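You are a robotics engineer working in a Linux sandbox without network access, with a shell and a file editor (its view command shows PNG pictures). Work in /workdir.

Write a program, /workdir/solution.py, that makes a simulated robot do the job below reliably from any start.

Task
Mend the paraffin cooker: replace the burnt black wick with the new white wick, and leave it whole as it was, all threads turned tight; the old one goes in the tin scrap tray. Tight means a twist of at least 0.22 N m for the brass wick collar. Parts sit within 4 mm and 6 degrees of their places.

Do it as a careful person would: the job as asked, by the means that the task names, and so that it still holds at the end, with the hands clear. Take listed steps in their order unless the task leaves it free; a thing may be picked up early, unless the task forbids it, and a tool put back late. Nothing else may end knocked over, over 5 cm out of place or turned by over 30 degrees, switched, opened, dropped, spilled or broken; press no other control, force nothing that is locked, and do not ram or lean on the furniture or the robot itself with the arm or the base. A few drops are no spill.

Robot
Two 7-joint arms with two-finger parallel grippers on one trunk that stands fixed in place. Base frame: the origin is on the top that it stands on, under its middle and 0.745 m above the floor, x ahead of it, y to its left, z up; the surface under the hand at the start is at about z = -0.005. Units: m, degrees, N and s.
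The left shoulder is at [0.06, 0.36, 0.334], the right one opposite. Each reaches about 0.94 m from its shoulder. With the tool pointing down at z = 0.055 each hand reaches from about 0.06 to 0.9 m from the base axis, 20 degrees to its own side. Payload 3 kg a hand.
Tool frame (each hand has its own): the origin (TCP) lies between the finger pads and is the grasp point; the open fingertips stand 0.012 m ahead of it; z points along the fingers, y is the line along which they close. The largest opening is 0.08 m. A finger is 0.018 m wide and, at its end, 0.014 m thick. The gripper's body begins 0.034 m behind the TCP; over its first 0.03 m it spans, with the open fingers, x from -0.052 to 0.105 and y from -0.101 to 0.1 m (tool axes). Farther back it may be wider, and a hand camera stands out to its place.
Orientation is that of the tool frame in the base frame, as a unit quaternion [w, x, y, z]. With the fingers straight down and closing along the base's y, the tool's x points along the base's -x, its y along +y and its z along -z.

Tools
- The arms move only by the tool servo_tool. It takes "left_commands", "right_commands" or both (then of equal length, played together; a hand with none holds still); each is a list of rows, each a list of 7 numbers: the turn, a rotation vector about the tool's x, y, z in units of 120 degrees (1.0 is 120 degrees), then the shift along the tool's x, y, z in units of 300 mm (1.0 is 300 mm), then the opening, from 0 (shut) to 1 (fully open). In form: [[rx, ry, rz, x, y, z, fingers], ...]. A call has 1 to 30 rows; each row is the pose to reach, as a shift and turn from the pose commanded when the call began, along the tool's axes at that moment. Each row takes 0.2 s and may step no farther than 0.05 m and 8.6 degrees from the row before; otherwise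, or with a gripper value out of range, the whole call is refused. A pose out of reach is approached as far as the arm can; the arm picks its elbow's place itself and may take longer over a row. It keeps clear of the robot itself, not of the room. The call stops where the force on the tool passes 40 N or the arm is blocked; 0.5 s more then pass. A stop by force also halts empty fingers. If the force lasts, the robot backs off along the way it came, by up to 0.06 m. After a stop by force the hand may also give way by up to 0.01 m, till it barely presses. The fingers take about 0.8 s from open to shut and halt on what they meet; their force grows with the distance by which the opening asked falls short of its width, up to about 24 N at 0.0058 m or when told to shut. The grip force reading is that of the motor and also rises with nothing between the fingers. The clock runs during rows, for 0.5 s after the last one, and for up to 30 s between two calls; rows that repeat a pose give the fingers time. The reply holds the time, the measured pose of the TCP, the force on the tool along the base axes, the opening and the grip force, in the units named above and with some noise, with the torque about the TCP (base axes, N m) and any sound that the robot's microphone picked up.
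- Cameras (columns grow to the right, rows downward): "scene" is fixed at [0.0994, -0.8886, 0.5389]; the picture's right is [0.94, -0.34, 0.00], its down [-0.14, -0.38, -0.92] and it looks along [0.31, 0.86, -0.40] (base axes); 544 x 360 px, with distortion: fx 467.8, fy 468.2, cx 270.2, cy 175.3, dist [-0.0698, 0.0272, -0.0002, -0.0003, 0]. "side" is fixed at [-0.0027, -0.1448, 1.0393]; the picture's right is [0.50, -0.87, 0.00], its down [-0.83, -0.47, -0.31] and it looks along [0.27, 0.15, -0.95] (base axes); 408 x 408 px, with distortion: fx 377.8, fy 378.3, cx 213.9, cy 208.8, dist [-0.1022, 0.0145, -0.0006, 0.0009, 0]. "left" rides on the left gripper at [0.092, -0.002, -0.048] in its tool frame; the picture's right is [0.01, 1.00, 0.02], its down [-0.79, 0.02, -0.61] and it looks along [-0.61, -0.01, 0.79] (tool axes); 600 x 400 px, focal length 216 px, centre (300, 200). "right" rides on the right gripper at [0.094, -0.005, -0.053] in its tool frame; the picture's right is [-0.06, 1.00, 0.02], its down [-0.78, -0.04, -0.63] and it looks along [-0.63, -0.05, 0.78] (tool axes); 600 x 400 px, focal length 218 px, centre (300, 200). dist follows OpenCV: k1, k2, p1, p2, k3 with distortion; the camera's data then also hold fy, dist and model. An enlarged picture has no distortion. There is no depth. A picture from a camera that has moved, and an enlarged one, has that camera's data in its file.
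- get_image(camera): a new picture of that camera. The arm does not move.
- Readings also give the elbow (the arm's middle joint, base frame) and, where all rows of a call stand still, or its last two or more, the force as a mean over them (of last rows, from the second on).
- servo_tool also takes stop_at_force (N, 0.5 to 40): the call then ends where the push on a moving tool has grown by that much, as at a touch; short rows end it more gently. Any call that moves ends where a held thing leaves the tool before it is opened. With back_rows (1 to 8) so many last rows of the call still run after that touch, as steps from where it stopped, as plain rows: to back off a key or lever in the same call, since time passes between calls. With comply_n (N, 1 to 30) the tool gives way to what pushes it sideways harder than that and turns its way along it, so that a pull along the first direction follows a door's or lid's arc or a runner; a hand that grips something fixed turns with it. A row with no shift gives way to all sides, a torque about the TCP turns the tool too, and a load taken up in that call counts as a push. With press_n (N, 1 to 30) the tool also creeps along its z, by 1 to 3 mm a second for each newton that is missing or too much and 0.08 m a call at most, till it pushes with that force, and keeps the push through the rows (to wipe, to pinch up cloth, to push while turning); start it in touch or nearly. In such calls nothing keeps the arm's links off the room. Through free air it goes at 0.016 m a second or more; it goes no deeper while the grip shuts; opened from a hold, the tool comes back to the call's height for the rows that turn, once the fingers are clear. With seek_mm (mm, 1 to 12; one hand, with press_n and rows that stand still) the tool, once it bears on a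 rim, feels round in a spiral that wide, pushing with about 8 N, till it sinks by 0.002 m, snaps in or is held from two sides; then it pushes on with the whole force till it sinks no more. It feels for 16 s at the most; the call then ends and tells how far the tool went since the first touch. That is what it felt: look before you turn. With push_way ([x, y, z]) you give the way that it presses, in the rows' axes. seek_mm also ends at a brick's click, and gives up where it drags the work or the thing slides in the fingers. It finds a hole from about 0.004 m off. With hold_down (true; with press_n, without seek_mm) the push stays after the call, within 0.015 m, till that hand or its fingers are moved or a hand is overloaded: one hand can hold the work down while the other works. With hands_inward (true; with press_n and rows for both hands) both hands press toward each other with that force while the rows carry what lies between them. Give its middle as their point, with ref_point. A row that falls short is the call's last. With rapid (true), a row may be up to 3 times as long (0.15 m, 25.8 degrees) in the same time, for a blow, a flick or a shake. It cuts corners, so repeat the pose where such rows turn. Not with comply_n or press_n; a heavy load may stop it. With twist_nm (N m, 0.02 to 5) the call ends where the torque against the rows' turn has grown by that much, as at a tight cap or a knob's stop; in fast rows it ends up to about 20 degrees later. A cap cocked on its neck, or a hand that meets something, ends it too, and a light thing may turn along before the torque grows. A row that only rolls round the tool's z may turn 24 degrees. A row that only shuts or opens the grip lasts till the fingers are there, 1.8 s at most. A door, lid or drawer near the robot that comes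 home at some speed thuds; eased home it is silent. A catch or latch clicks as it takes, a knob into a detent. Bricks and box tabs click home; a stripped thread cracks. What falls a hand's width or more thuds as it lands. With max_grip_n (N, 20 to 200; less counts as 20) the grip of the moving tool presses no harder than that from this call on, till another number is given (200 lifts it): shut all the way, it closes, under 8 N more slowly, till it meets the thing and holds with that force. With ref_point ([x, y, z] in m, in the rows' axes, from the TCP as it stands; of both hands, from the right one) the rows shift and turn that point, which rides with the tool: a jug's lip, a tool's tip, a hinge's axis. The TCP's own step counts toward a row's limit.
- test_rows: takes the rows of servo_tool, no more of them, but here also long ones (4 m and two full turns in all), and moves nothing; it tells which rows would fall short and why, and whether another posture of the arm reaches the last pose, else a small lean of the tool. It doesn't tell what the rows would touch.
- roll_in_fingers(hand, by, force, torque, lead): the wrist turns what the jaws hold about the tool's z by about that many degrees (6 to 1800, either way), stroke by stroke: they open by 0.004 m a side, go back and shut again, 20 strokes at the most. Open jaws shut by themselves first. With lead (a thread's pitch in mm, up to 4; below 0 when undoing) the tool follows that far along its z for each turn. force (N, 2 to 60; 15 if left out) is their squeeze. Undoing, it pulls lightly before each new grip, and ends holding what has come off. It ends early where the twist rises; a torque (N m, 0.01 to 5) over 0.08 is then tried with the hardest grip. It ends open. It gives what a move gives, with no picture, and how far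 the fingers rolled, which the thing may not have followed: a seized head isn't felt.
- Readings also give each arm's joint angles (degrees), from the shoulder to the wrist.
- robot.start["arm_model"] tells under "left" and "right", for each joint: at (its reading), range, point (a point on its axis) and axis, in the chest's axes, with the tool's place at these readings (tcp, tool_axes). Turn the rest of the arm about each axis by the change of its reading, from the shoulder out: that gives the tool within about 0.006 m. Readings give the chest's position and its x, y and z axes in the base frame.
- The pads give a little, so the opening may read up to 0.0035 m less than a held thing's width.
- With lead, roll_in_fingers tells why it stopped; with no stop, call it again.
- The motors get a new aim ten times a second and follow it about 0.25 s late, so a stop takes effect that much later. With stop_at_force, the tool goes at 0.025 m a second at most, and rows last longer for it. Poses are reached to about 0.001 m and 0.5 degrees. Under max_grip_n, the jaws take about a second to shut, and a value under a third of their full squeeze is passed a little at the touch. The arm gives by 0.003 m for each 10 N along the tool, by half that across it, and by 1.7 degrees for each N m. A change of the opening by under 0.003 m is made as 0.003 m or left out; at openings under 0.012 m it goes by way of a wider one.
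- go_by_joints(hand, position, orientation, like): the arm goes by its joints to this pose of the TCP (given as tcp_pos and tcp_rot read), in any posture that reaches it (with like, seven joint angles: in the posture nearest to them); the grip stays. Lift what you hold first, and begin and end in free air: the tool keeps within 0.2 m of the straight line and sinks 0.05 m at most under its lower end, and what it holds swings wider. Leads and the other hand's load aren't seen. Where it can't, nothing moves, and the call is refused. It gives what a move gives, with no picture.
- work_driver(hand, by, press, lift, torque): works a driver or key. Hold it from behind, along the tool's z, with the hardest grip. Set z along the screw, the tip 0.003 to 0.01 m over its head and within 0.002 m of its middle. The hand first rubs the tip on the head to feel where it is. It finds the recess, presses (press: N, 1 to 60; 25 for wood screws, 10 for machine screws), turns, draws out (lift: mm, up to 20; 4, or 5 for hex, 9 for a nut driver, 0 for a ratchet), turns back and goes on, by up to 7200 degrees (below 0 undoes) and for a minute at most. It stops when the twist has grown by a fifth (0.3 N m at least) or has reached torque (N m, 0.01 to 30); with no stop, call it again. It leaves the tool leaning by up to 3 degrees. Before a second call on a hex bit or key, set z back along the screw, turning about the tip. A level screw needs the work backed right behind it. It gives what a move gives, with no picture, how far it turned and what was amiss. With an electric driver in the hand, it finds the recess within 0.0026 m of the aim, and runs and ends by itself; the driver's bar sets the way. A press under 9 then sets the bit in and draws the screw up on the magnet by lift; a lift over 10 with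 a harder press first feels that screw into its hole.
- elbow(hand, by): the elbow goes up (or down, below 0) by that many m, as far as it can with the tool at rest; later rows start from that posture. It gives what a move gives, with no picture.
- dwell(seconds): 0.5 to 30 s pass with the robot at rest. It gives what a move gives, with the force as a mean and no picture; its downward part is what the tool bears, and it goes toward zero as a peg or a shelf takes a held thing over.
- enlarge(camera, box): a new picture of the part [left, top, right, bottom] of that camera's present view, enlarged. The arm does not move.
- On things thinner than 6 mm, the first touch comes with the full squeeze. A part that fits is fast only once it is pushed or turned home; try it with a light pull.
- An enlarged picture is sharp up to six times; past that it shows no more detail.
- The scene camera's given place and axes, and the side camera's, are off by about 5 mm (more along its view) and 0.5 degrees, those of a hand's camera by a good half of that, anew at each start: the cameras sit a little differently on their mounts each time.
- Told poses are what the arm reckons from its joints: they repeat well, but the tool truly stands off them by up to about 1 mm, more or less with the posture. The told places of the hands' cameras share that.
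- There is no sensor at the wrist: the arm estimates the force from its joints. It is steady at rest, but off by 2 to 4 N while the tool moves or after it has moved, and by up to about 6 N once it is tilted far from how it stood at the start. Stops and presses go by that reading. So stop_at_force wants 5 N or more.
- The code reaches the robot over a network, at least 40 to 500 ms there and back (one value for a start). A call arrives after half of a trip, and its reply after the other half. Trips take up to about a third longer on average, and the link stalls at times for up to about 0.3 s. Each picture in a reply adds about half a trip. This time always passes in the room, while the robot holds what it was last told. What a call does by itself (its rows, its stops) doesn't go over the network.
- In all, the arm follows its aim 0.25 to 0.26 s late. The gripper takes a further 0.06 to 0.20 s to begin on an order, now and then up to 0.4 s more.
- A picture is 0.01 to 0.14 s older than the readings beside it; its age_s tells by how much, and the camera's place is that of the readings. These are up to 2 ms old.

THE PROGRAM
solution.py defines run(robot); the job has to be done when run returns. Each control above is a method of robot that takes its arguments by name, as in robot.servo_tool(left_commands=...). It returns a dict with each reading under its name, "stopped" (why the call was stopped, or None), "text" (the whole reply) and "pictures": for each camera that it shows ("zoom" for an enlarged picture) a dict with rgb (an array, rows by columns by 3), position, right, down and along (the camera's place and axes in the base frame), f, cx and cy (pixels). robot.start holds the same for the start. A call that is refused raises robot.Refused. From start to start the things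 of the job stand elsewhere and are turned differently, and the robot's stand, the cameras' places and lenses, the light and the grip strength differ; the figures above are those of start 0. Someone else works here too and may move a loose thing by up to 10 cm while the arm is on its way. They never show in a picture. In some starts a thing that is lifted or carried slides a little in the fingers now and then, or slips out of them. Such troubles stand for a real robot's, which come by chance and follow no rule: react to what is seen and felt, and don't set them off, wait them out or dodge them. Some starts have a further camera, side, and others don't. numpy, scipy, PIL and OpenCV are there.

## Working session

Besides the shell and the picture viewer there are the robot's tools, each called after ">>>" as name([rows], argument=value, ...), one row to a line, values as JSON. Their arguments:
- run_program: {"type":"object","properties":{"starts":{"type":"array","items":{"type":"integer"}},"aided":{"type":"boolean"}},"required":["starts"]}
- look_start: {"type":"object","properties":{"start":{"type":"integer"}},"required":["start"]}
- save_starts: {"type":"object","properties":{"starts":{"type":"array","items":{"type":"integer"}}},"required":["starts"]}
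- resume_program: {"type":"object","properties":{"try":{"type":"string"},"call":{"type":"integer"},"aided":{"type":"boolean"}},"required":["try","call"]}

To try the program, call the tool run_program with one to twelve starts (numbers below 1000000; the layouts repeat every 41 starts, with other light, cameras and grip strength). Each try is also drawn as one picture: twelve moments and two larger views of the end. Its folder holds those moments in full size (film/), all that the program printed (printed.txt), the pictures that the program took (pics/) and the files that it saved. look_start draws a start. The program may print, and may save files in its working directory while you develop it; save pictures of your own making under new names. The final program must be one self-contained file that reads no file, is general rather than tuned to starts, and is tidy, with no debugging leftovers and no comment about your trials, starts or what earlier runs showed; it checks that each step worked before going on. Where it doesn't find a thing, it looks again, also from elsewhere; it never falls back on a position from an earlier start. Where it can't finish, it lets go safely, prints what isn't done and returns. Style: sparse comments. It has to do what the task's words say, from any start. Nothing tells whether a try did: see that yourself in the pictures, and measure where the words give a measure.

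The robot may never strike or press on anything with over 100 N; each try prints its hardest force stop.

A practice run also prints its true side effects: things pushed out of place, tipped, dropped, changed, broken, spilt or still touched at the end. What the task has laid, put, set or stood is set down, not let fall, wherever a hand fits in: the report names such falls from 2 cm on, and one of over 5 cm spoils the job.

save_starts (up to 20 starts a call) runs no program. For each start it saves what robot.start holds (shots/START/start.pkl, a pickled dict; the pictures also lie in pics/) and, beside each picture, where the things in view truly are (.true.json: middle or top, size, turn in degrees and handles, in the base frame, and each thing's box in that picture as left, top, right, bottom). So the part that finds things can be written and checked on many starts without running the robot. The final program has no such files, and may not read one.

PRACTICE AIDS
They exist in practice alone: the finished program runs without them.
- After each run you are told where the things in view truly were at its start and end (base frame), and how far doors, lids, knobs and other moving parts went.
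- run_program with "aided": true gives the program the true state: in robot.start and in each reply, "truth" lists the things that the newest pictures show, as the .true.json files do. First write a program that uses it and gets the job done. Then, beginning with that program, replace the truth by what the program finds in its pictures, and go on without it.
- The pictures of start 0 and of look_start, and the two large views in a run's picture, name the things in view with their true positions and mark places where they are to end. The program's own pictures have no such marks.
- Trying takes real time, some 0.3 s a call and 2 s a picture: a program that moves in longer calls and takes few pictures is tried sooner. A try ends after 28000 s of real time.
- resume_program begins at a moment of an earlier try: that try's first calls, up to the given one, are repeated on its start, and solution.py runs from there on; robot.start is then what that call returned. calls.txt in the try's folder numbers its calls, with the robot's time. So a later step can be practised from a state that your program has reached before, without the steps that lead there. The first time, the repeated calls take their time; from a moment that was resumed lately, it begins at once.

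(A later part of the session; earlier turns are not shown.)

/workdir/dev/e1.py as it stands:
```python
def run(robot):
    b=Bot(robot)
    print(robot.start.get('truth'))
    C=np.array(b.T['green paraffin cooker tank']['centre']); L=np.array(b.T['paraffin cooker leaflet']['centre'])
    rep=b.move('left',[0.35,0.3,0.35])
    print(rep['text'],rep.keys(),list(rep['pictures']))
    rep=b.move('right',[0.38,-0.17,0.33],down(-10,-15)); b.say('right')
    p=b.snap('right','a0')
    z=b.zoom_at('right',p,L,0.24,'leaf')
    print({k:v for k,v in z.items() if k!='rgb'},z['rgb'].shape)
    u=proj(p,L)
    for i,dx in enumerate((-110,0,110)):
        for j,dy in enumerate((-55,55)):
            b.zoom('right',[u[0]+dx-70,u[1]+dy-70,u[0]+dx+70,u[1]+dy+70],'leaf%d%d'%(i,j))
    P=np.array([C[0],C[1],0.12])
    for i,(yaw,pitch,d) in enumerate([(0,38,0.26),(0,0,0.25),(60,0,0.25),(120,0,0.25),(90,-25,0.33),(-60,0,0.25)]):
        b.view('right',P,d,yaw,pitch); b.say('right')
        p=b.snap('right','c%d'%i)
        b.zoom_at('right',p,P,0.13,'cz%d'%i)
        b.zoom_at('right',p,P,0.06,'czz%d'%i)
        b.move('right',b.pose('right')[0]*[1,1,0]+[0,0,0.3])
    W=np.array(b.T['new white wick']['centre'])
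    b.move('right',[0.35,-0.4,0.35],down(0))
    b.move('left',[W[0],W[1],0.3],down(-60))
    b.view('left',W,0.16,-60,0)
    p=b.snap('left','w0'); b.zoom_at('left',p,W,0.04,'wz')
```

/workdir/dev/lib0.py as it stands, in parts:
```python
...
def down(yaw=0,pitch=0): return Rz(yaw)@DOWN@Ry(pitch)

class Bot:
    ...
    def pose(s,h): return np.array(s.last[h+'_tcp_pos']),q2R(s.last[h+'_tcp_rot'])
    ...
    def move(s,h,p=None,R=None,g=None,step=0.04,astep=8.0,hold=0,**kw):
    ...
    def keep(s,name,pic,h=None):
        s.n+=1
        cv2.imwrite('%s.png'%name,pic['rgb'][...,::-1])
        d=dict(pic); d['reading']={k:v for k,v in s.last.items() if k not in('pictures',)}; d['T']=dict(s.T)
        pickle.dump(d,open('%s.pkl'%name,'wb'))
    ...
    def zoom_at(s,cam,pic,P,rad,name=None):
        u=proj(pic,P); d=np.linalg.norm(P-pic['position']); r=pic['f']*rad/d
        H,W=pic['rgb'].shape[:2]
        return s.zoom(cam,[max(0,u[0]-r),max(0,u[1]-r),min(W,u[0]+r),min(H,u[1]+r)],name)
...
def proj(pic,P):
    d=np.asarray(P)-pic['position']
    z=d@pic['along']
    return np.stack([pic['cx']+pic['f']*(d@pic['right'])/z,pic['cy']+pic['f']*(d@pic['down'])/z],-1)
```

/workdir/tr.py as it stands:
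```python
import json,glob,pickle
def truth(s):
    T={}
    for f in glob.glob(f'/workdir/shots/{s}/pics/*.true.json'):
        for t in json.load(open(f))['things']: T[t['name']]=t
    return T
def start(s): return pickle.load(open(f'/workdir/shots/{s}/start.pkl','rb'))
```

View /workdir/v/a.png

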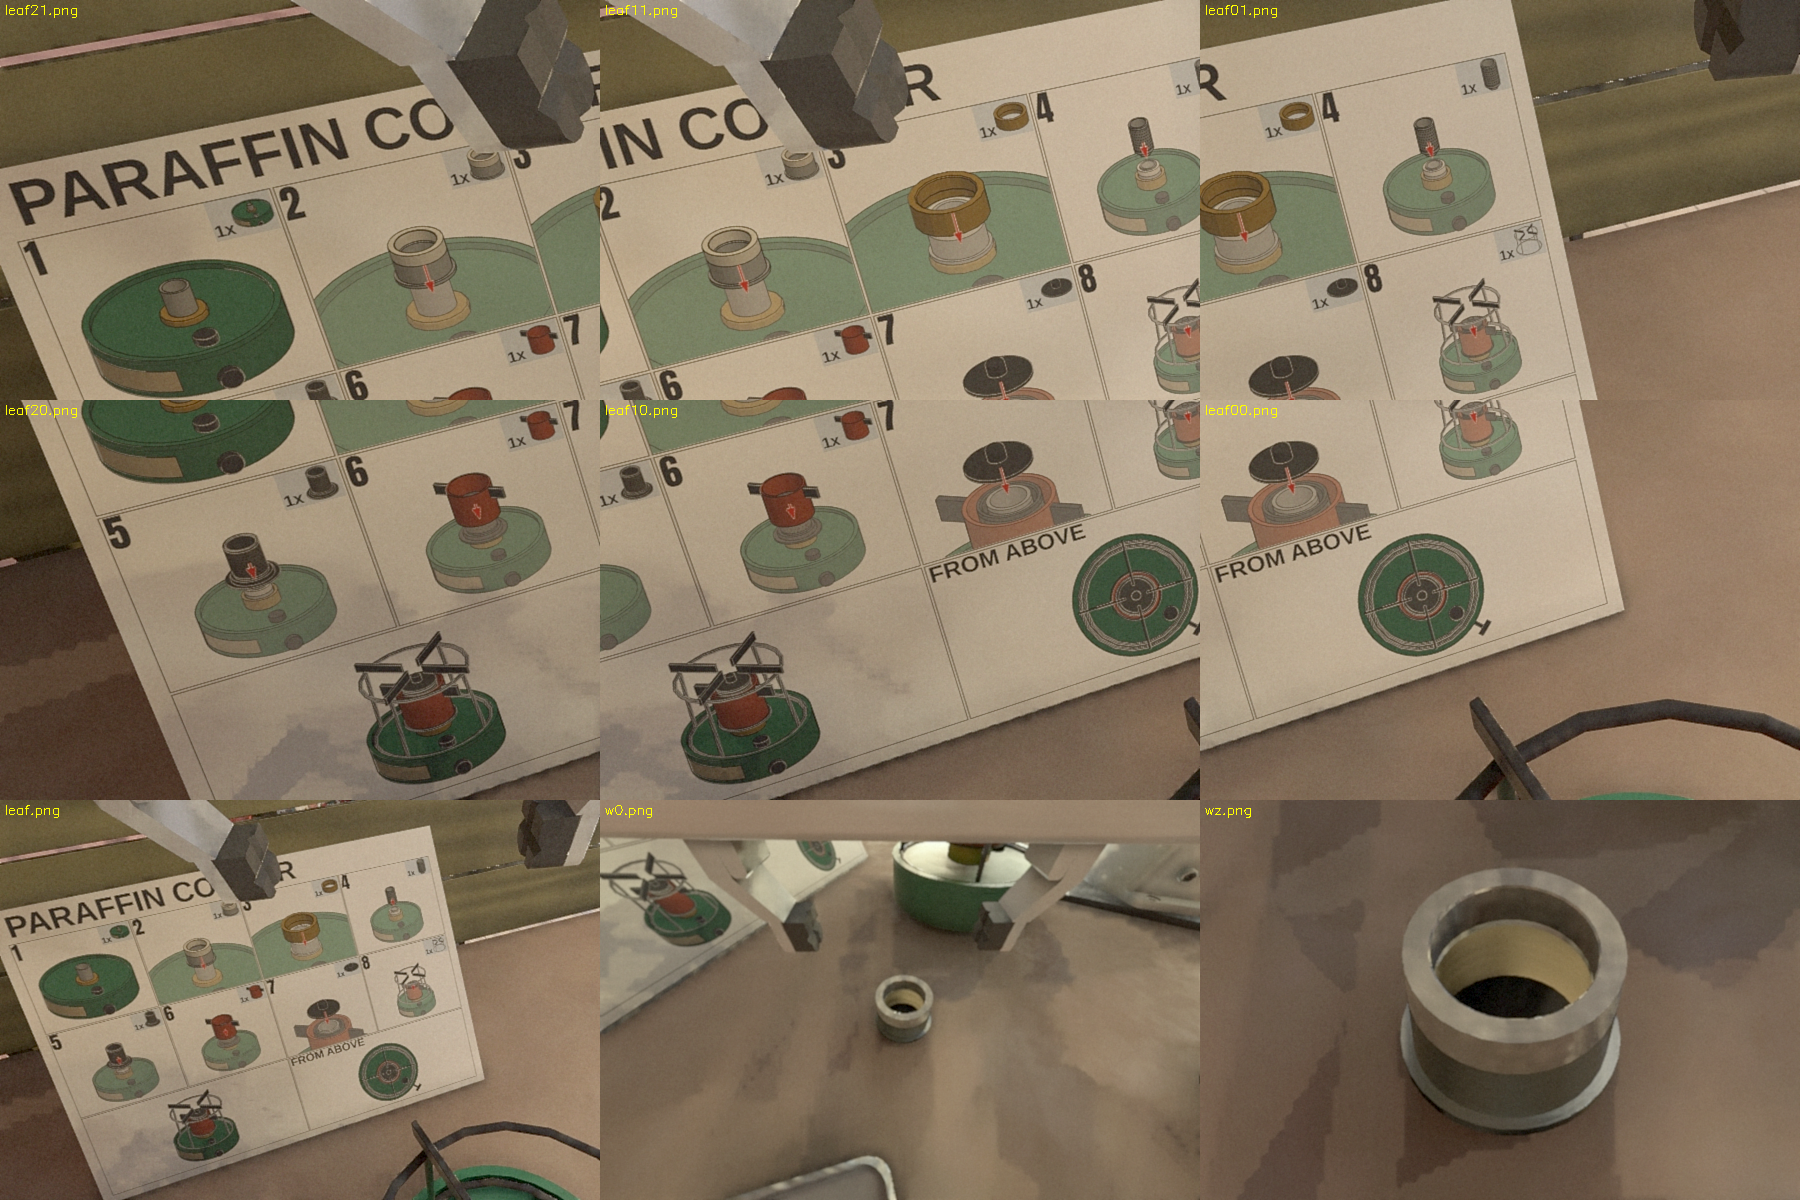

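```bash
cd /workdir && cat > top.py <<'E'
from tr import *
import numpy as np, cv2
rows={}
for s in range(40):
    T=truth(s); t=T['green paraffin cooker tank']; 
    sc=(t['size'][0]/0.2+T['black pot stand']['size'][0]/0.1868)/2
    z0=np.mean([t['foot_top_z'][0],t['centre'][2]-t['size'][2]/2])
    for n,x in T.items():
        if 'foot_top_z' in x and 'leaflet' not in n: rows.setdefault(n,[]).append([*(np.array(x['size'])/sc),*((np.array(x['foot_top_z'])-z0)/sc)])
    tr=T.get('tin scrap tray'); 
    print(s,round(sc,3),round(z0,4),tr and (tr['size']),T['paraffin cooker leaflet']['size'])
for n,r in rows.items(): print(n,(np.mean(r,0)*1000).round(2),(np.std(r,0)*1000).round(2))
def top(p,z=0):
    xs=np.linspace(0.95,-0.25,240); ys=np.linspace(0.9,-1.1,400)
    X,Y=np.meshgrid(xs,ys,indexing='ij'); P=np.stack([X,Y,0*X+z],-1)-p['position']
    zz=P@p['along']; a=P@p['right']/zz; b=P@p['down']/zz; r2=a*a+b*b
    d=p.get('dist',[0,0]); k=1+d[0]*r2+d[1]*r2*r2
    u=p['cx']+p['f']*a*k; v=p['cy']+p['f']*b*k; u[zz<0]=-5
    im=cv2.remap(p['rgb'],u.astype('f4'),v.astype('f4'),cv2.INTER_LINEAR)
    im=(255*(im/255.)**0.7).astype('u1')
    for x in np.arange(-0.2,0.95,0.2):
      for y in np.arange(-1,0.9,0.2): cv2.circle(im,(int((0.9-y)*200),int((0.95-x)*200)),1,(255,255,0) if abs(x)>.01 and abs(y)>.01 else (255,0,0),-1)
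    return im
ims=[]
for s in [0,3,5,6,11,12,15,16,18,21,24,25,29,35,36,38,19,23,34,28]:
    im=top(start(s)['pictures']['side']); cv2.putText(im,str(s),(5,15),0,0.5,(0,255,255)); ims.append(im)
cv2.imwrite('v/a.png',np.vstack([np.hstack(ims[i*4:i*4+4]) for i in range(5)])[...,::-1])
E
python3 top.py
```

```text
0 0.98 -0.0055 [0.104, 0.084] [0.429, 0.197, 0.271]
1 1.055 -0.0003 [0.12, 0.094, 0.024] [0.397, 0.182, 0.251]
2 1.029 -0.005 [0.102, 0.084] [0.403, 0.185, 0.254]
3 0.995 -0.0097 [0.108, 0.089] [0.426, 0.195, 0.269]
4 1.003 -0.003 None [0.454, 0.208, 0.287]
5 1.016 -0.0018 [0.102, 0.085] [0.429, 0.197, 0.271]
6 0.98 -0.007 [0.109, 0.087] [0.418, 0.192, 0.264]
7 0.98 -0.009 [0.107, 0.085] [0.395, 0.181, 0.25]
8 0.985 -0.006 [0.12, 0.096, 0.025] [0.452, 0.207, 0.285]
9 1.104 -0.0093 [0.107, 0.087] [0.41, 0.188, 0.259]
10 0.99 -0.0013 [0.118, 0.095, 0.023] [0.424, 0.195, 0.268]
11 1.05 -0.01 [0.105, 0.086] [0.452, 0.207, 0.286]
12 1.044 -0.004 [0.116, 0.098, 0.024] [0.442, 0.203, 0.279]
13 1.065 -0.0033 [0.104, 0.088] [0.434, 0.199, 0.274]
14 1.091 -0.0005 [0.113, 0.097, 0.025] [0.436, 0.2, 0.276]
15 0.98 -0.004 [0.12, 0.095, 0.025] [0.402, 0.184, 0.254]
16 1.055 -0.0062 [0.108, 0.089] [0.454, 0.208, 0.287]
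17 0.975 -0.0032 [0.109, 0.088] [0.415, 0.19, 0.262]
18 1.011 -0.002 [0.104, 0.085] [0.44, 0.202, 0.278]
19 0.969 -0.0087 [0.105, 0.084] [0.43, 0.197, 0.272]
20 0.99 -0.0003 None [0.424, 0.194, 0.268]
21 0.969 -0.0078 [0.116, 0.099, 0.024] [0.408, 0.187, 0.258]
22 0.99 -0.0047 [0.118, 0.094, 0.024] [0.453, 0.208, 0.286]
23 0.998 -0.0078 [0.115, 0.093, 0.023] [0.397, 0.182, 0.251]
24 0.995 -0.0097 [0.102, 0.087] [0.432, 0.198, 0.273]
25 1.05 -0.007 [0.102, 0.088] [0.417, 0.191, 0.263]
26 1.003 -0.003 [0.107, 0.086] [0.396, 0.182, 0.25]
27 0.975 -0.0037 [0.119, 0.099, 0.024] [0.414, 0.19, 0.262]
28 0.985 -0.001 [0.109, 0.088] [0.439, 0.201, 0.277]
29 1.013 -0.0028 [0.109, 0.085] [0.434, 0.199, 0.274]
30 1.096 -0.009 [0.107, 0.088] [0.408, 0.187, 0.258]
31 1.034 -0.0008 [0.11, 0.089] [0.453, 0.208, 0.286]
32 1.076 -0.008 [0.114, 0.095, 0.024] [0.389, 0.179, 0.246]
33 1.006 -0.004 [0.106, 0.089] [0.431, 0.198, 0.273]
34 1.096 -0.008 [0.114, 0.099, 0.024] [0.451, 0.207, 0.285]
35 0.985 -0.0095 [0.105, 0.086] [0.433, 0.199, 0.274]
36 1.029 -0.01 [0.105, 0.089] [0.388, 0.178, 0.245]
37 1.019 -0.0093 [0.11, 0.088] [0.395, 0.181, 0.249]
38 1.05 -0.008 [0.108, 0.085] [0.453, 0.208, 0.286]
39 1.016 -0.0072 [0.105, 0.086] [0.434, 0.199, 0.274]
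green paraffin cooker tank [200.04 200.04  89.59   0.    89.49] [0.17 0.17 0.26 0.22 0.34]
new white wick [46.84 46.84 30.5   0.   30.45] [0.3  0.3  0.27 0.22 0.34]
flanged outer sleeve [ 81.93  81.93  70.56  71.89 142.33] [0.31 0.31 0.3  0.35 0.38]
orange burner casing [128.65  75.32  66.73  74.81 141.34] [0.29 0.34 0.27 0.37 0.39]
flame spreader [ 55.27  55.27  24.7  137.08 161.92] [0.27 0.27 0.27 0.35 0.44]
black pot stand [186.76 186.76 134.59  48.2  182.84] [0.16 0.16 0.32 0.36 0.44]
brass wick collar [55.61 55.61 20.05 51.83 71.88] [0.31 0.31 0.28 0.32 0.34]
tin scrap tray [ 1.1484e+02  9.4390e+01  2.3640e+01 -1.0000e-02  2.3720e+01] [6.82 4.5  1.16 0.22 1.24]
```

View /workdir/v/a.png

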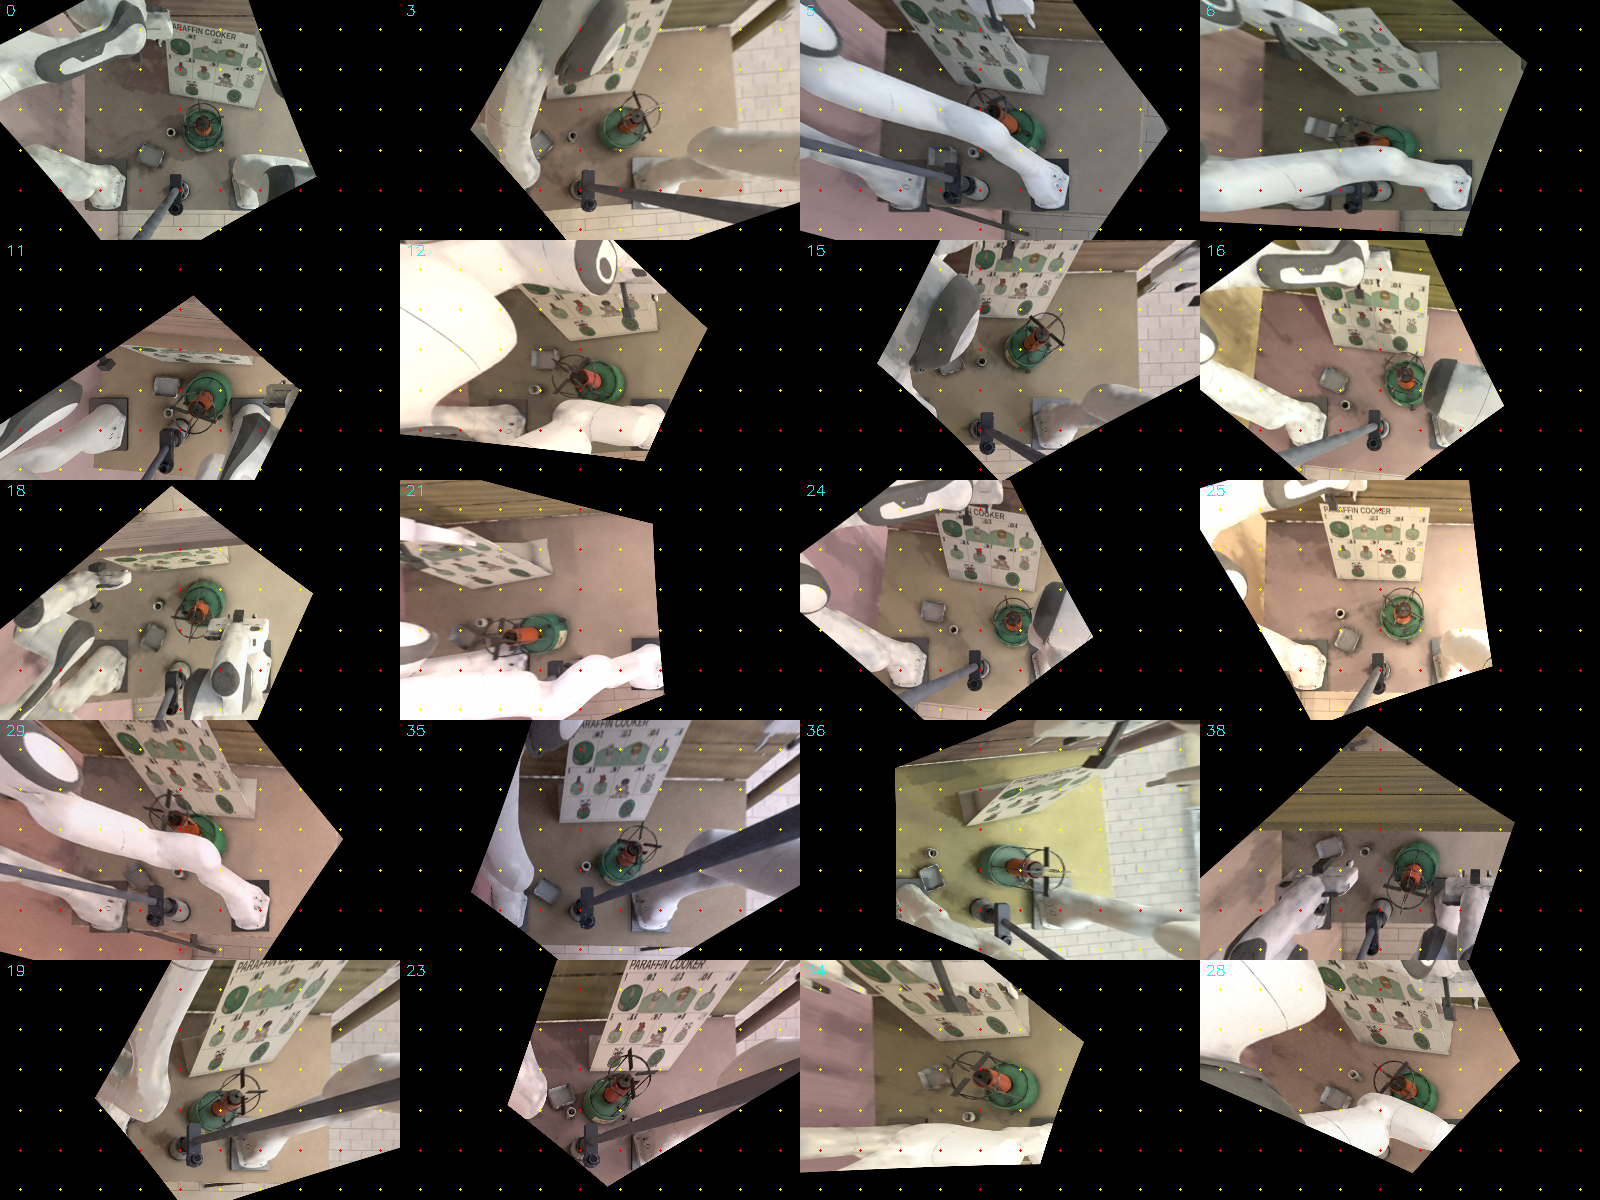

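```bash
cd /workdir && cat > dev/e2.py <<'E'
import time
def run(robot):
    b=Bot(robot)
    b.move('left',[0.45,0.25,0.35])
    b.move('right',[0.45,-0.45,0.3])
    S=np.array([0.06,-0.36,0])
    first=True
    for z in (0.01,0.06,0.12,0.18,0.3):
      for yaw in (0,90,170):
        for d in (0.16,0.2,0.235,0.26,0.29,0.32,0.74,0.78,0.82):
            if d>0.5 and yaw: continue
            p0,R0=b.pose('right')
            pt=S+[d,0,z]; Rt=down(yaw)
            dd=R0.T@(pt-p0); rv=Rot.from_matrix(R0.T@Rt).as_rotvec(degrees=True)
            t0=time.time()
            rep=robot.test_rows(right_commands=[[*(rv/120),0,0,0,1.0],[*(rv/120),*(dd/0.3),1.0]])
            if first: print(rep); first=False
            print(z,yaw,d,'%.1f'%(time.time()-t0),rep['text'].replace('\n',' | ')[:500])
    b.move('right',[0.4,-0.42,0.06],down(80))
    for d in (0.3,0.27,0.24,0.21):
        rep=b.move('right',S+[d*np.cos(.2),-d*np.sin(.2),0.06],down(80)); print(rep['text'])
E
cat dev/lib0.py dev/e2.py > solution.py
```

```text
(no output)
```

>>> run_program(starts=[3], aided=true)

```text
start 3: the program ran to its end; ended at 38 s after 112 calls; force stops 0; side effects: none; picture: runs/004_start3/film.png
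truly, at the start (base frame, m): green paraffin cooker tank middle [0.29, -0.195, 0.035], turned -68.0 degrees; new white wick middle [0.262, 0.042, 0.006], turned 79.0 degrees; flanged outer sleeve middle [0.29, -0.195, 0.097], turned -68.0 degrees; orange burner casing middle [0.29, -0.195, 0.098], turned -68.0 degrees; flame spreader middle [0.29, -0.195, 0.139], turned -68.0 degrees; black pot stand middle [0.29, -0.195, 0.105], turned -68.0 degrees; brass wick collar middle [0.29, -0.195, 0.052], turned -68.0 degrees; tin scrap tray top [0.225, 0.203, -0.006], turned -48.0 degrees; paraffin cooker leaflet middle [0.574, -0.036, 0.125], turned -85.0 degrees
truly, at the end (base frame, m): green paraffin cooker tank middle [0.29, -0.195, 0.035], turned -68.0 degrees; new white wick middle [0.262, 0.042, 0.006], turned 79.0 degrees; flanged outer sleeve middle [0.29, -0.195, 0.097], turned -68.0 degrees; orange burner casing middle [0.29, -0.195, 0.098], turned -68.0 degrees; flame spreader middle [0.29, -0.195, 0.139], turned -68.0 degrees; black pot stand middle [0.29, -0.195, 0.105], turned -68.0 degrees; brass wick collar middle [0.29, -0.195, 0.052], turned -68.0 degrees; tin scrap tray top [0.225, 0.203, -0.006], turned -48.0 degrees; paraffin cooker leaflet middle [0.574, -0.036, 0.125], turned -85.0 degrees; tin scrap tray middle [0.225, 0.203, 0.003], turned -48.0 degrees
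es: [[1.0, 0.0, 0.0], [0.0, 1.0, 0.0], [0.0, 0.0, 1.0]]
clock: 35.7
left_tcp_pos: [0.4497, 0.2497, 0.3503]
left_tcp_rot: [-0.001, 0.0, 1.0, 0.0]
left_ft_force: [2.3, -1.7, 3.6]
left_torque: [0.24, 0.21, 0.02]
left_width: 0.0801
left_finger_force: 0.0
left_joint angles: [21.9, -25.9, -5.5, 142.2, -2.7, 63.7, 18.1]
left_elbow: [0.0029, 0.3911, 0.6539]
right_tcp_pos: [0.3246, -0.4134, 0.0608]
right_tcp_rot: [0.001, -0.641, 0.767, 0.001]
right_ft_force: [0.8, 0.5, 1.5]
right_torque: [-0.1, 0.04, 0.08]
right_width: 0.0801
right_finger_force: 0.0
right_joint angles: [90.4, 29.2, -76.8, 169.0, 83.5, 28.8, -146.8]
right_elbow: [0.1389, -0.1891, 0.6009]
right joints allow a turn about the tool's z of: [260.0, -80.0]
chest position: [0.0, -0.0001, 0.334]
chest axes: [[1.0, 0.0001, 0.0], [-0.0001, 1.0, 0.0], [0.0, 0.0, 1.0]]
clock: 36.7
left_tcp_pos: [0.4498, 0.2497, 0.3502]
left_tcp_rot: [-0.001, 0.0, 1.0, 0.0]
left_ft_force: [2.1, -1.4, 2.3]
left_torque: [0.17, 0.19, 0.05]
left_width: 0.0801
left_finger_force: 0.1
left_joint angles: [21.9, -25.9, -5.6, 142.2, -2.7, 63.7, 18.1]
left_elbow: [0.0029, 0.3911, 0.6539]
right_tcp_pos: [0.2951, -0.4079, 0.0596]
right_tcp_rot: [-0.003, -0.645, 0.764, 0.0]
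right_ft_force: [-1.3, 0.4, 1.3]
right_torque: [0.02, -0.09, 0.08]
right_width: 0.0801
right_finger_force: 0.1
right_joint angles: [96.7, 26.2, -79.2, 173.4, 86.5, 25.6, -147.9]
right_elbow: [0.1231, -0.1982, 0.6111]
right joints allow a turn about the tool's z of: [260.0, -60.0]
chest position: [0.0, -0.0001, 0.334]
chest axes: [[1.0, 0.0, 0.0], [0.0, 1.0, 0.0], [0.0, 0.0, 1.0]]
clock: 37.6
left_tcp_pos: [0.4496, 0.2495, 0.3502]
left_tcp_rot: [0.0, 0.0, 1.0, 0.0]
left_ft_force: [2.2, -1.4, 2.2]
left_torque: [0.16, 0.17, 0.04]
left_width: 0.0801
left_finger_force: 0.0
left_joint angles: [21.9, -26.0, -5.5, 142.2, -2.7, 63.7, 18.1]
left_elbow: [0.0029, 0.3911, 0.6539]
right_tcp_pos: [0.2922, -0.4072, 0.0595]
right_tcp_rot: [-0.004, -0.645, 0.764, 0.0]
right_ft_force: [-1.3, 0.2, 1.5]
right_torque: [-0.14, -0.2, 0.14]
right_width: 0.0801
right_finger_force: 0.1
right_joint angles: [97.3, 26.0, -79.4, 173.8, 86.7, 25.5, -147.7]
right_elbow: [0.121, -0.1989, 0.6111]
right hand out of reach, approached as far as the arm can: row 1 (row 1: joint 4 at its end (1 is at the shoulder); short by 0.027 m and 0.0 degrees)
right joints allow a turn about the tool's z of: [260.0, -60.0]
chest position: [0.0, -0.0001, 0.334]
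chest axes: [[1.0, 0.0, 0.0], [0.0, 1.0, 0.0], [0.0, 0.0, 1.0]]
```

```bash
cd /workdir; cat $(ls -d runs/* | tail -1)/printed.txt | grep -v '^left\|^chest' | cut -c1-330 | head -150
```

```text
{'stopped': None, 'text': 'right hand would fall short: row 2 (row 2: joint 4 at its end (1 is at the shoulder); short by 0.166 m and 0.0 degrees; no clear posture reaches the last pose from here)', 'right hand would fall short': 'row 2 (row 2: joint 4 at its end (1 is at the shoulder); short by 0.166 m and 0.0 degrees; no clear
0.01 0 0.16 0.3 right hand would fall short: row 2 (row 2: joint 4 at its end (1 is at the shoulder); short by 0.166 m and 0.0 degrees; no clear posture reaches the last pose from here)
0.01 0 0.2 0.3 right hand would fall short: row 2 (row 2: joint 4 at its end (1 is at the shoulder); short by 0.093 m and 0.0 degrees; no clear posture reaches the last pose from here; it does with the tool turned by [-11.0, 11.0, 0.0] degrees about the base axes)
0.01 0 0.235 0.2 every row is in reach
0.01 0 0.26 0.3 every row is in reach
0.01 0 0.29 0.2 every row is in reach
0.01 0 0.32 0.4 every row is in reach
0.01 0 0.74 0.2 every row is in reach
0.01 0 0.78 0.2 every row is in reach
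0.01 0 0.82 0.4 right hand would fall short: row 2 (row 2: the arm is stretched; short by 0.025 m and 0.0 degrees; no clear posture reaches the last pose from here; it does with the tool turned by [0.0, -30.0, 0.0] degrees about the base axes)
0.01 90 0.16 0.4 right hand would fall short: row 2 (row 2: the arm would meet the robot's body; short by 0.166 m and 0.0 degrees; no clear posture reaches the last pose from here)
0.01 90 0.2 0.4 right hand would fall short: row 2 (row 2: joint 4 at its end (1 is at the shoulder); short by 0.093 m and 0.0 degrees; no clear posture reaches the last pose from here; it does with the tool turned by [-11.0, 11.0, 0.0] degrees about the base axes)
0.01 90 0.235 0.4 every row is in reach
0.01 90 0.26 0.4 every row is in reach
0.01 90 0.29 0.3 every row is in reach
0.01 90 0.32 0.2 every row is in reach
0.01 170 0.16 0.5 right hand would fall short: row 2 (row 2: the arm would meet the robot's body; short by 0.186 m and 0.0 degrees; another posture of the arm reaches the last pose)
0.01 170 0.2 0.5 right hand would fall short: row 2 (row 2: the arm would meet the robot's body; short by 0.144 m and 0.0 degrees; another posture of the arm reaches the last pose)
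0.01 170 0.235 0.6 right hand would fall short: row 2 (row 2: the arm would meet the robot's body; short by 0.097 m and 0.0 degrees; another posture of the arm reaches the last pose)
0.01 170 0.26 0.5 right hand would fall short: row 2 (row 2: joint 4 at its end (1 is at the shoulder); short by 0.069 m and 0.0 degrees; another posture of the arm reaches the last pose)
0.01 170 0.29 0.2 every row is in reach
0.01 170 0.32 0.2 every row is in reach
0.06 0 0.16 0.2 right hand would fall short: row 2 (row 2: the arm would meet the robot's body; short by 0.152 m and 0.0 degrees; no clear posture reaches the last pose from here; it does with the tool turned by [0.0, 30.0, 0.0] degrees about the base axes)
0.06 0 0.2 0.3 right hand would fall short: row 2 (row 2: the arm would meet the robot's body; short by 0.105 m and 0.0 degrees; no clear posture reaches the last pose from here; it does with the tool turned by [-11.0, 11.0, 0.0] degrees about the base axes)
0.06 0 0.235 0.3 right hand would fall short: row 2 (row 2: joint 4 at its end (1 is at the shoulder); short by 0.025 m and 0.0 degrees; another posture of the arm reaches the last pose)
0.06 0 0.26 0.2 every row is in reach
0.06 0 0.29 0.3 every row is in reach
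0.06 0 0.32 0.2 every row is in reach
0.06 0 0.74 0.3 every row is in reach
0.06 0 0.78 0.2 every row is in reach
0.06 0 0.82 0.4 right hand would fall short: row 2 (row 2: the arm is stretched; short by 0.018 m and 0.0 degrees; no clear posture reaches the last pose from here; it does with the tool turned by [0.0, -30.0, 0.0] degrees about the base axes)
0.06 90 0.16 0.4 right hand would fall short: row 2 (row 2: the arm would meet the robot's body; short by 0.16 m and 0.0 degrees; no clear posture reaches the last pose from here)
0.06 90 0.2 0.4 right hand would fall short: row 2 (row 2: the arm would meet the robot's body; short by 0.122 m and 0.0 degrees; no clear posture reaches the last pose from here; it does with the tool turned by [-11.0, 11.0, 0.0] degrees about the base axes)
0.06 90 0.235 0.4 right hand would fall short: row 2 (row 2: joint 4 at its end (1 is at the shoulder); short by 0.025 m and 0.0 degrees; another posture of the arm reaches the last pose)
0.06 90 0.26 0.4 every row is in reach
0.06 90 0.29 0.3 every row is in reach
0.06 90 0.32 0.2 every row is in reach
0.06 170 0.16 0.5 right hand would fall short: row 2 (row 2: the arm would meet the robot's body; short by 0.16 m and 0.0 degrees; another posture of the arm reaches the last pose)
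0.06 170 0.2 0.5 right hand would fall short: row 2 (row 2: the arm would meet the robot's body; short by 0.122 m and 0.0 degrees; another posture of the arm reaches the last pose)
0.06 170 0.235 0.5 right hand would fall short: row 2 (row 2: the arm would meet the robot's body; short by 0.082 m and 0.0 degrees; another posture of the arm reaches the last pose)
0.06 170 0.26 0.5 right hand would fall short: row 2 (row 2: joint 4, 7 at its end (1 is at the shoulder); short by 0.012 m and 0.0 degrees; another posture of the arm reaches the last pose)
0.06 170 0.29 0.2 every row is in reach
0.06 170 0.32 0.2 every row is in reach
0.12 0 0.16 0.3 right hand would fall short: row 2 (row 2: the arm would meet the robot's body; short by 0.131 m and 0.0 degrees; no clear posture reaches the last pose from here; it does with the tool turned by [-11.0, 11.0, 0.0] degrees about the base axes)
0.12 0 0.2 0.2 right hand would fall short: row 2 (row 2: the arm would meet the robot's body; short by 0.091 m and 0.0 degrees; another posture of the arm reaches the last pose)
0.12 0 0.235 0.3 right hand would fall short: row 2 (row 2: the arm would meet the robot's body; short by 0.049 m and 0.0 degrees; another posture of the arm reaches the last pose)
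0.12 0 0.26 0.3 right hand would fall short: row 2 (row 2: the arm would meet the robot's body; short by 0.006 m and 0.0 degrees; another posture of the arm reaches the last pose)
0.12 0 0.29 0.4 every row is in reach
0.12 0 0.32 0.2 every row is in reach
0.12 0 0.74 0.2 every row is in reach
0.12 0 0.78 0.4 every row is in reach
0.12 0 0.82 0.4 right hand would fall short: row 2 (row 2: the arm is stretched; short by 0.013 m and 0.0 degrees; no clear posture reaches the last pose from here; it does with the tool turned by [0.0, -30.0, 0.0] degrees about the base axes)
0.12 90 0.16 0.4 right hand would fall short: row 2 (row 2: the arm would meet the robot's body; short by 0.128 m and 0.0 degrees; no clear posture reaches the last pose from here; it does with the tool turned by [11.0, 11.0, 0.0] degrees about the base axes)
0.12 90 0.2 0.4 right hand would fall short: row 2 (row 2: the arm would meet the robot's body; short by 0.094 m and 0.0 degrees; another posture of the arm reaches the last pose)
0.12 90 0.235 0.4 right hand would fall short: row 2 (row 2: the arm would meet the robot's body; short by 0.059 m and 0.0 degrees; another posture of the arm reaches the last pose)
0.12 90 0.26 0.4 right hand would fall short: row 2 (row 2: the arm would meet the robot's body; short by 0.006 m and 0.0 degrees; another posture of the arm reaches the last pose)
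0.12 90 0.29 0.2 every row is in reach
0.12 90 0.32 0.2 every row is in reach
0.12 170 0.16 0.5 right hand would fall short: row 2 (row 2: the arm would meet the robot's body; short by 0.128 m and 0.0 degrees; another posture of the arm reaches the last pose)
0.12 170 0.2 0.6 right hand would fall short: row 2 (row 2: the arm would meet the robot's body; short by 0.094 m and 0.0 degrees; another posture of the arm reaches the last pose)
0.12 170 0.235 0.5 right hand would fall short: row 2 (row 2: the arm would meet the robot's body; short by 0.059 m and 0.0 degrees; another posture of the arm reaches the last pose)
0.12 170 0.26 0.5 right hand would fall short: row 2 (row 2: the arm would meet the robot's body; short by 0.03 m and 0.0 degrees; another posture of the arm reaches the last pose)
0.12 170 0.29 0.2 every row is in reach
0.12 170 0.32 0.2 every row is in reach
0.18 0 0.16 0.3 right hand would fall short: row 2 (row 2: the arm would meet the robot's body; short by 0.107 m and 0.0 degrees; no clear posture reaches the last pose from here; it does with the tool turned by [0.0, 30.0, 0.0] degrees about the base axes)
0.18 0 0.2 0.3 right hand would fall short: row 2 (row 2: the arm would meet the robot's body; short by 0.071 m and 0.0 degrees; no clear posture reaches the last pose from here; it does with the tool turned by [11.0, -11.0, 0.0] degrees about the base axes)
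0.18 0 0.235 0.3 right hand would fall short: row 2 (row 2: the arm would meet the robot's body; short by 0.035 m and 0.0 degrees; no clear posture reaches the last pose from here; it does with the tool turned by [-11.0, 11.0, 0.0] degrees about the base axes)
0.18 0 0.26 0.2 right hand would fall short: row 2 (row 2: the arm would meet the robot's body; short by 0.006 m and 0.0 degrees; no clear posture reaches the last pose from here; it does with the tool turned by [-15.0, 0.0, 0.0] degrees about the base axes)
0.18 0 0.29 0.2 every row is in reach
0.18 0 0.32 0.2 every row is in reach
0.18 0 0.74 0.2 every row is in reach
0.18 0 0.78 0.2 every row is in reach
0.18 0 0.82 0.5 right hand would fall short: row 2 (row 2: the arm is stretched; short by 0.016 m and 0.0 degrees; no clear posture reaches the last pose from here; it does with the tool turned by [21.0, -21.0, 0.0] degrees about the base axes)
0.18 90 0.16 0.4 right hand would fall short: row 2 (row 2: joint 4 at its end (1 is at the shoulder); short by 0.094 m and 0.0 degrees; no clear posture reaches the last pose from here; it does with the tool turned by [0.0, 30.0, 0.0] degrees about the base axes)
0.18 90 0.2 0.4 right hand would fall short: row 2 (row 2: the arm would meet the robot's body; short by 0.062 m and 0.0 degrees; no clear posture reaches the last pose from here; it does with the tool turned by [0.0, -15.0, 0.0] degrees about the base axes)
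0.18 90 0.235 0.4 right hand would fall short: row 2 (row 2: the arm would meet the robot's body; short by 0.032 m and 0.0 degrees; no clear posture reaches the last pose from here; it does with the tool turned by [0.0, -15.0, 0.0] degrees about the base axes)
0.18 90 0.26 0.4 right hand would fall short: row 2 (row 2: the arm would meet the robot's body; short by 0.008 m and 0.0 degrees; no clear posture reaches the last pose from here; it does with the tool turned by [0.0, -15.0, 0.0] degrees about the base axes)
0.18 90 0.29 0.2 every row is in reach
0.18 90 0.32 0.2 every row is in reach
0.18 170 0.16 0.5 right hand would fall short: row 2 (row 2: joint 4 at its end (1 is at the shoulder); short by 0.094 m and 0.0 degrees; no clear posture reaches the last pose from here; it does with the tool turned by [-12.0, -9.0, 0.0] degrees about the base axes)
0.18 170 0.2 0.5 right hand would fall short: row 2 (row 2: the arm would meet the robot's body; short by 0.062 m and 0.0 degrees; no clear posture reaches the last pose from here; it does with the tool turned by [9.0, -12.0, 0.0] degrees about the base axes)
0.18 170 0.235 0.5 right hand would fall short: row 2 (row 2: the arm would meet the robot's body; short by 0.032 m and 0.0 degrees; no clear posture reaches the last pose from here; it does with the tool turned by [9.0, -12.0, 0.0] degrees about the base axes)
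0.18 170 0.26 0.5 right hand would fall short: row 2 (row 2: the arm would meet the robot's body; short by 0.008 m and 0.0 degrees; no clear posture reaches the last pose from here; it does with the tool turned by [9.0, -12.0, 0.0] degrees about the base axes)
0.18 170 0.29 0.2 every row is in reach
0.18 170 0.32 0.2 every row is in reach
0.3 0 0.16 0.3 right hand would fall short: row 2 (row 2: the arm would meet the robot's body; short by 0.026 m and 0.0 degrees; no clear posture reaches the last pose from here; it does with the tool turned by [-11.0, 11.0, 0.0] degrees about the base axes)
0.3 0 0.2 0.2 every row is in reach
0.3 0 0.235 0.2 every row is in reach
0.3 0 0.26 0.2 every row is in reach
0.3 0 0.29 0.2 every row is in reach
0.3 0 0.32 0.2 every row is in reach
0.3 0 0.74 0.2 every row is in reach
0.3 0 0.78 0.2 every row is in reach
0.3 0 0.82 0.3 right hand would fall short: row 2 (row 2: the arm is stretched; short by 0.035 m and 0.0 degrees; no clear posture reaches the last pose from here; it does with the tool turned by [0.0, -30.0, 0.0] degrees about the base axes)
0.3 90 0.16 0.6 right hand would fall short: row 2 (row 2: the arm would meet the robot's body; short by 0.037 m and 0.0 degrees; no clear posture reaches the last pose from here; it does with the tool turned by [-11.0, 11.0, 0.0] degrees about the base axes)
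0.3 90 0.2 0.2 every row is in reach
0.3 90 0.235 0.2 every row is in reach
0.3 90 0.26 0.2 every row is in reach
0.3 90 0.29 0.2 every row is in reach
0.3 90 0.32 0.2 every row is in reach
0.3 170 0.16 0.5 right hand would fall short: row 2 (row 2: joint 2, 4 at its end (1 is at the shoulder); short by 0.013 m and 0.0 degrees; no clear posture reaches the last pose from here; it does with the tool turned by [-15.0, 3.0, 0.0] degrees about the base axes)
0.3 170 0.2 0.2 every row is in reach
0.3 170 0.235 0.2 every row is in reach
0.3 170 0.26 0.2 every row is in reach
0.3 170 0.29 0.2 every row is in reach
0.3 170 0.32 0.2 every row is in reach
clock: 32.4
right_tcp_pos: [0.3543, -0.4192, 0.0603]
right_tcp_rot: [0.002, -0.644, 0.765, -0.002]
right_ft_force: [-0.4, -0.2, 0.5]
right_torque: [0.11, -0.02, 0.07]
right_width: 0.0801
right_finger_force: 0.0
right_joint angles: [-9.6, 3.6, -1.1, 172.5, 2.4, 3.7, -93.3]
right_elbow: [0.1601, -0.3788, 0.6439]
right joints allow a turn about the tool's z of: [260.0, -140.0]
clock: 35.7
right_tcp_pos: [0.3246, -0.4134, 0.0608]
right_tcp_rot: [0.001, -0.641, 0.767, 0.001]
right_ft_force: [0.8, 0.5, 1.5]
right_torque: [-0.1, 0.04, 0.08]
right_width: 0.0801
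right_finger_force: 0.0
right_joint angles: [90.4, 29.2, -76.8, 169.0, 83.5, 28.8, -146.8]
right_elbow: [0.1389, -0.1891, 0.6009]
right joints allow a turn about the tool's z of: [260.0, -80.0]
clock: 36.7
right_tcp_pos: [0.2951, -0.4079, 0.0596]
right_tcp_rot: [-0.003, -0.645, 0.764, 0.0]
right_ft_force: [-1.3, 0.4, 1.3]
right_torque: [0.02, -0.09, 0.08]
right_width: 0.0801
right_finger_force: 0.1
right_joint angles: [96.7, 26.2, -79.2, 173.4, 86.5, 25.6, -147.9]
right_elbow: [0.1231, -0.1982, 0.6111]
right joints allow a turn about the tool's z of: [260.0, -60.0]
clock: 37.6
right_tcp_pos: [0.2922, -0.4072, 0.0595]
right_tcp_rot: [-0.004, -0.645, 0.764, 0.0]
right_ft_force: [-1.3, 0.2, 1.5]
right_torque: [-0.14, -0.2, 0.14]
right_width: 0.0801
right_finger_force: 0.1
right_joint angles: [97.3, 26.0, -79.4, 173.8, 86.7, 25.5, -147.7]
right_elbow: [0.121, -0.1989, 0.6111]
right hand out of reach, approached as far as the arm can: row 1 (row 1: joint 4 at its end (1 is at the shoulder); short by 0.027 m and 0.0 degrees)
right joints allow a turn about the tool's z of: [260.0, -60.0]
```

```bash
cd /workdir && cat > dev/geo.py <<'E'
import sys; sys.path.insert(0,'/workdir/dev')
from lib0 import *
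from scipy.optimize import least_squares
import glob,itertools
def load(f): return pickle.load(open(f,'rb'))
def camR(p): return np.stack([p['right'],p['down'],p['along']],1)
def corr(p,x):
    q=dict(p); R=camR(p); q['position']=p['position']+R@x[:3]; R=R@Rot.from_rotvec(x[3:6]).as_matrix()
    q['right'],q['down'],q['along']=R.T
    if len(x)>6: q['f']=p['f']*(1+x[6])
    return q
def rays(p,u):
    d=np.c_[(u[:,0]-p['cx'])/p['f'],(u[:,1]-p['cy'])/p['f'],np.ones(len(u))]@camR(p).T
    return d/np.linalg.norm(d,axis=1)[:,None]
def section(p,C,z0,s,az=None,rr=(-100,100),zz=(-5,190),k=4,grid=10):
    if az is None:
        d=p['position'][:2]-C[:2]; az=np.degrees(np.arctan2(d[1],d[0]))+90
    r=np.arange(rr[0]*k,rr[1]*k)/k; z=np.arange(zz[1]*k,zz[0]*k,-1)/k
    Rr,Z=np.meshgrid(r*s/1000,z*s/1000); a=np.radians(az)
    P=np.stack([C[0]+Rr*np.cos(a),C[1]+Rr*np.sin(a),z0+Z],-1)
    u=proj(p,P).astype('f4')-0.5
    im=cv2.remap(p['rgb'],u[...,0],u[...,1],cv2.INTER_CUBIC)[...,::-1]
    im=(255*(im/255.)**0.6).astype('u1').copy()
    for a in range(int(np.ceil(rr[0]/grid))*grid,rr[1],grid):
        cv2.putText(im,str(a),(int((a-rr[0])*k)-8,10),0,0.3,(0,255,255))
        for b in range(int(np.ceil(zz[0]/grid))*grid,zz[1],grid):
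            cv2.circle(im,(int((a-rr[0])*k),int((zz[1]-b)*k)),1,(255,255,0),-1)
            cv2.putText(im,str(b),(0,int((zz[1]-b)*k)+3),0,0.3,(0,255,255))
    return im
E
python3 -c "
import sys; sys.path.insert(0,'dev')
from geo import *
C=np.array([0.29,-0.195]);D='runs/003_start3/'
ims=[section(load(D+f+'.pkl'),C,-0.0097,0.995,az) for f,az in (('czz1',-68),('czz2',-68),('cz3',22),('cz4',22))]
cv2.imwrite('v/a.png',np.vstack([np.hstack(ims[:2]),np.hstack(ims[2:])]))
"
```

```text
(no output)
```

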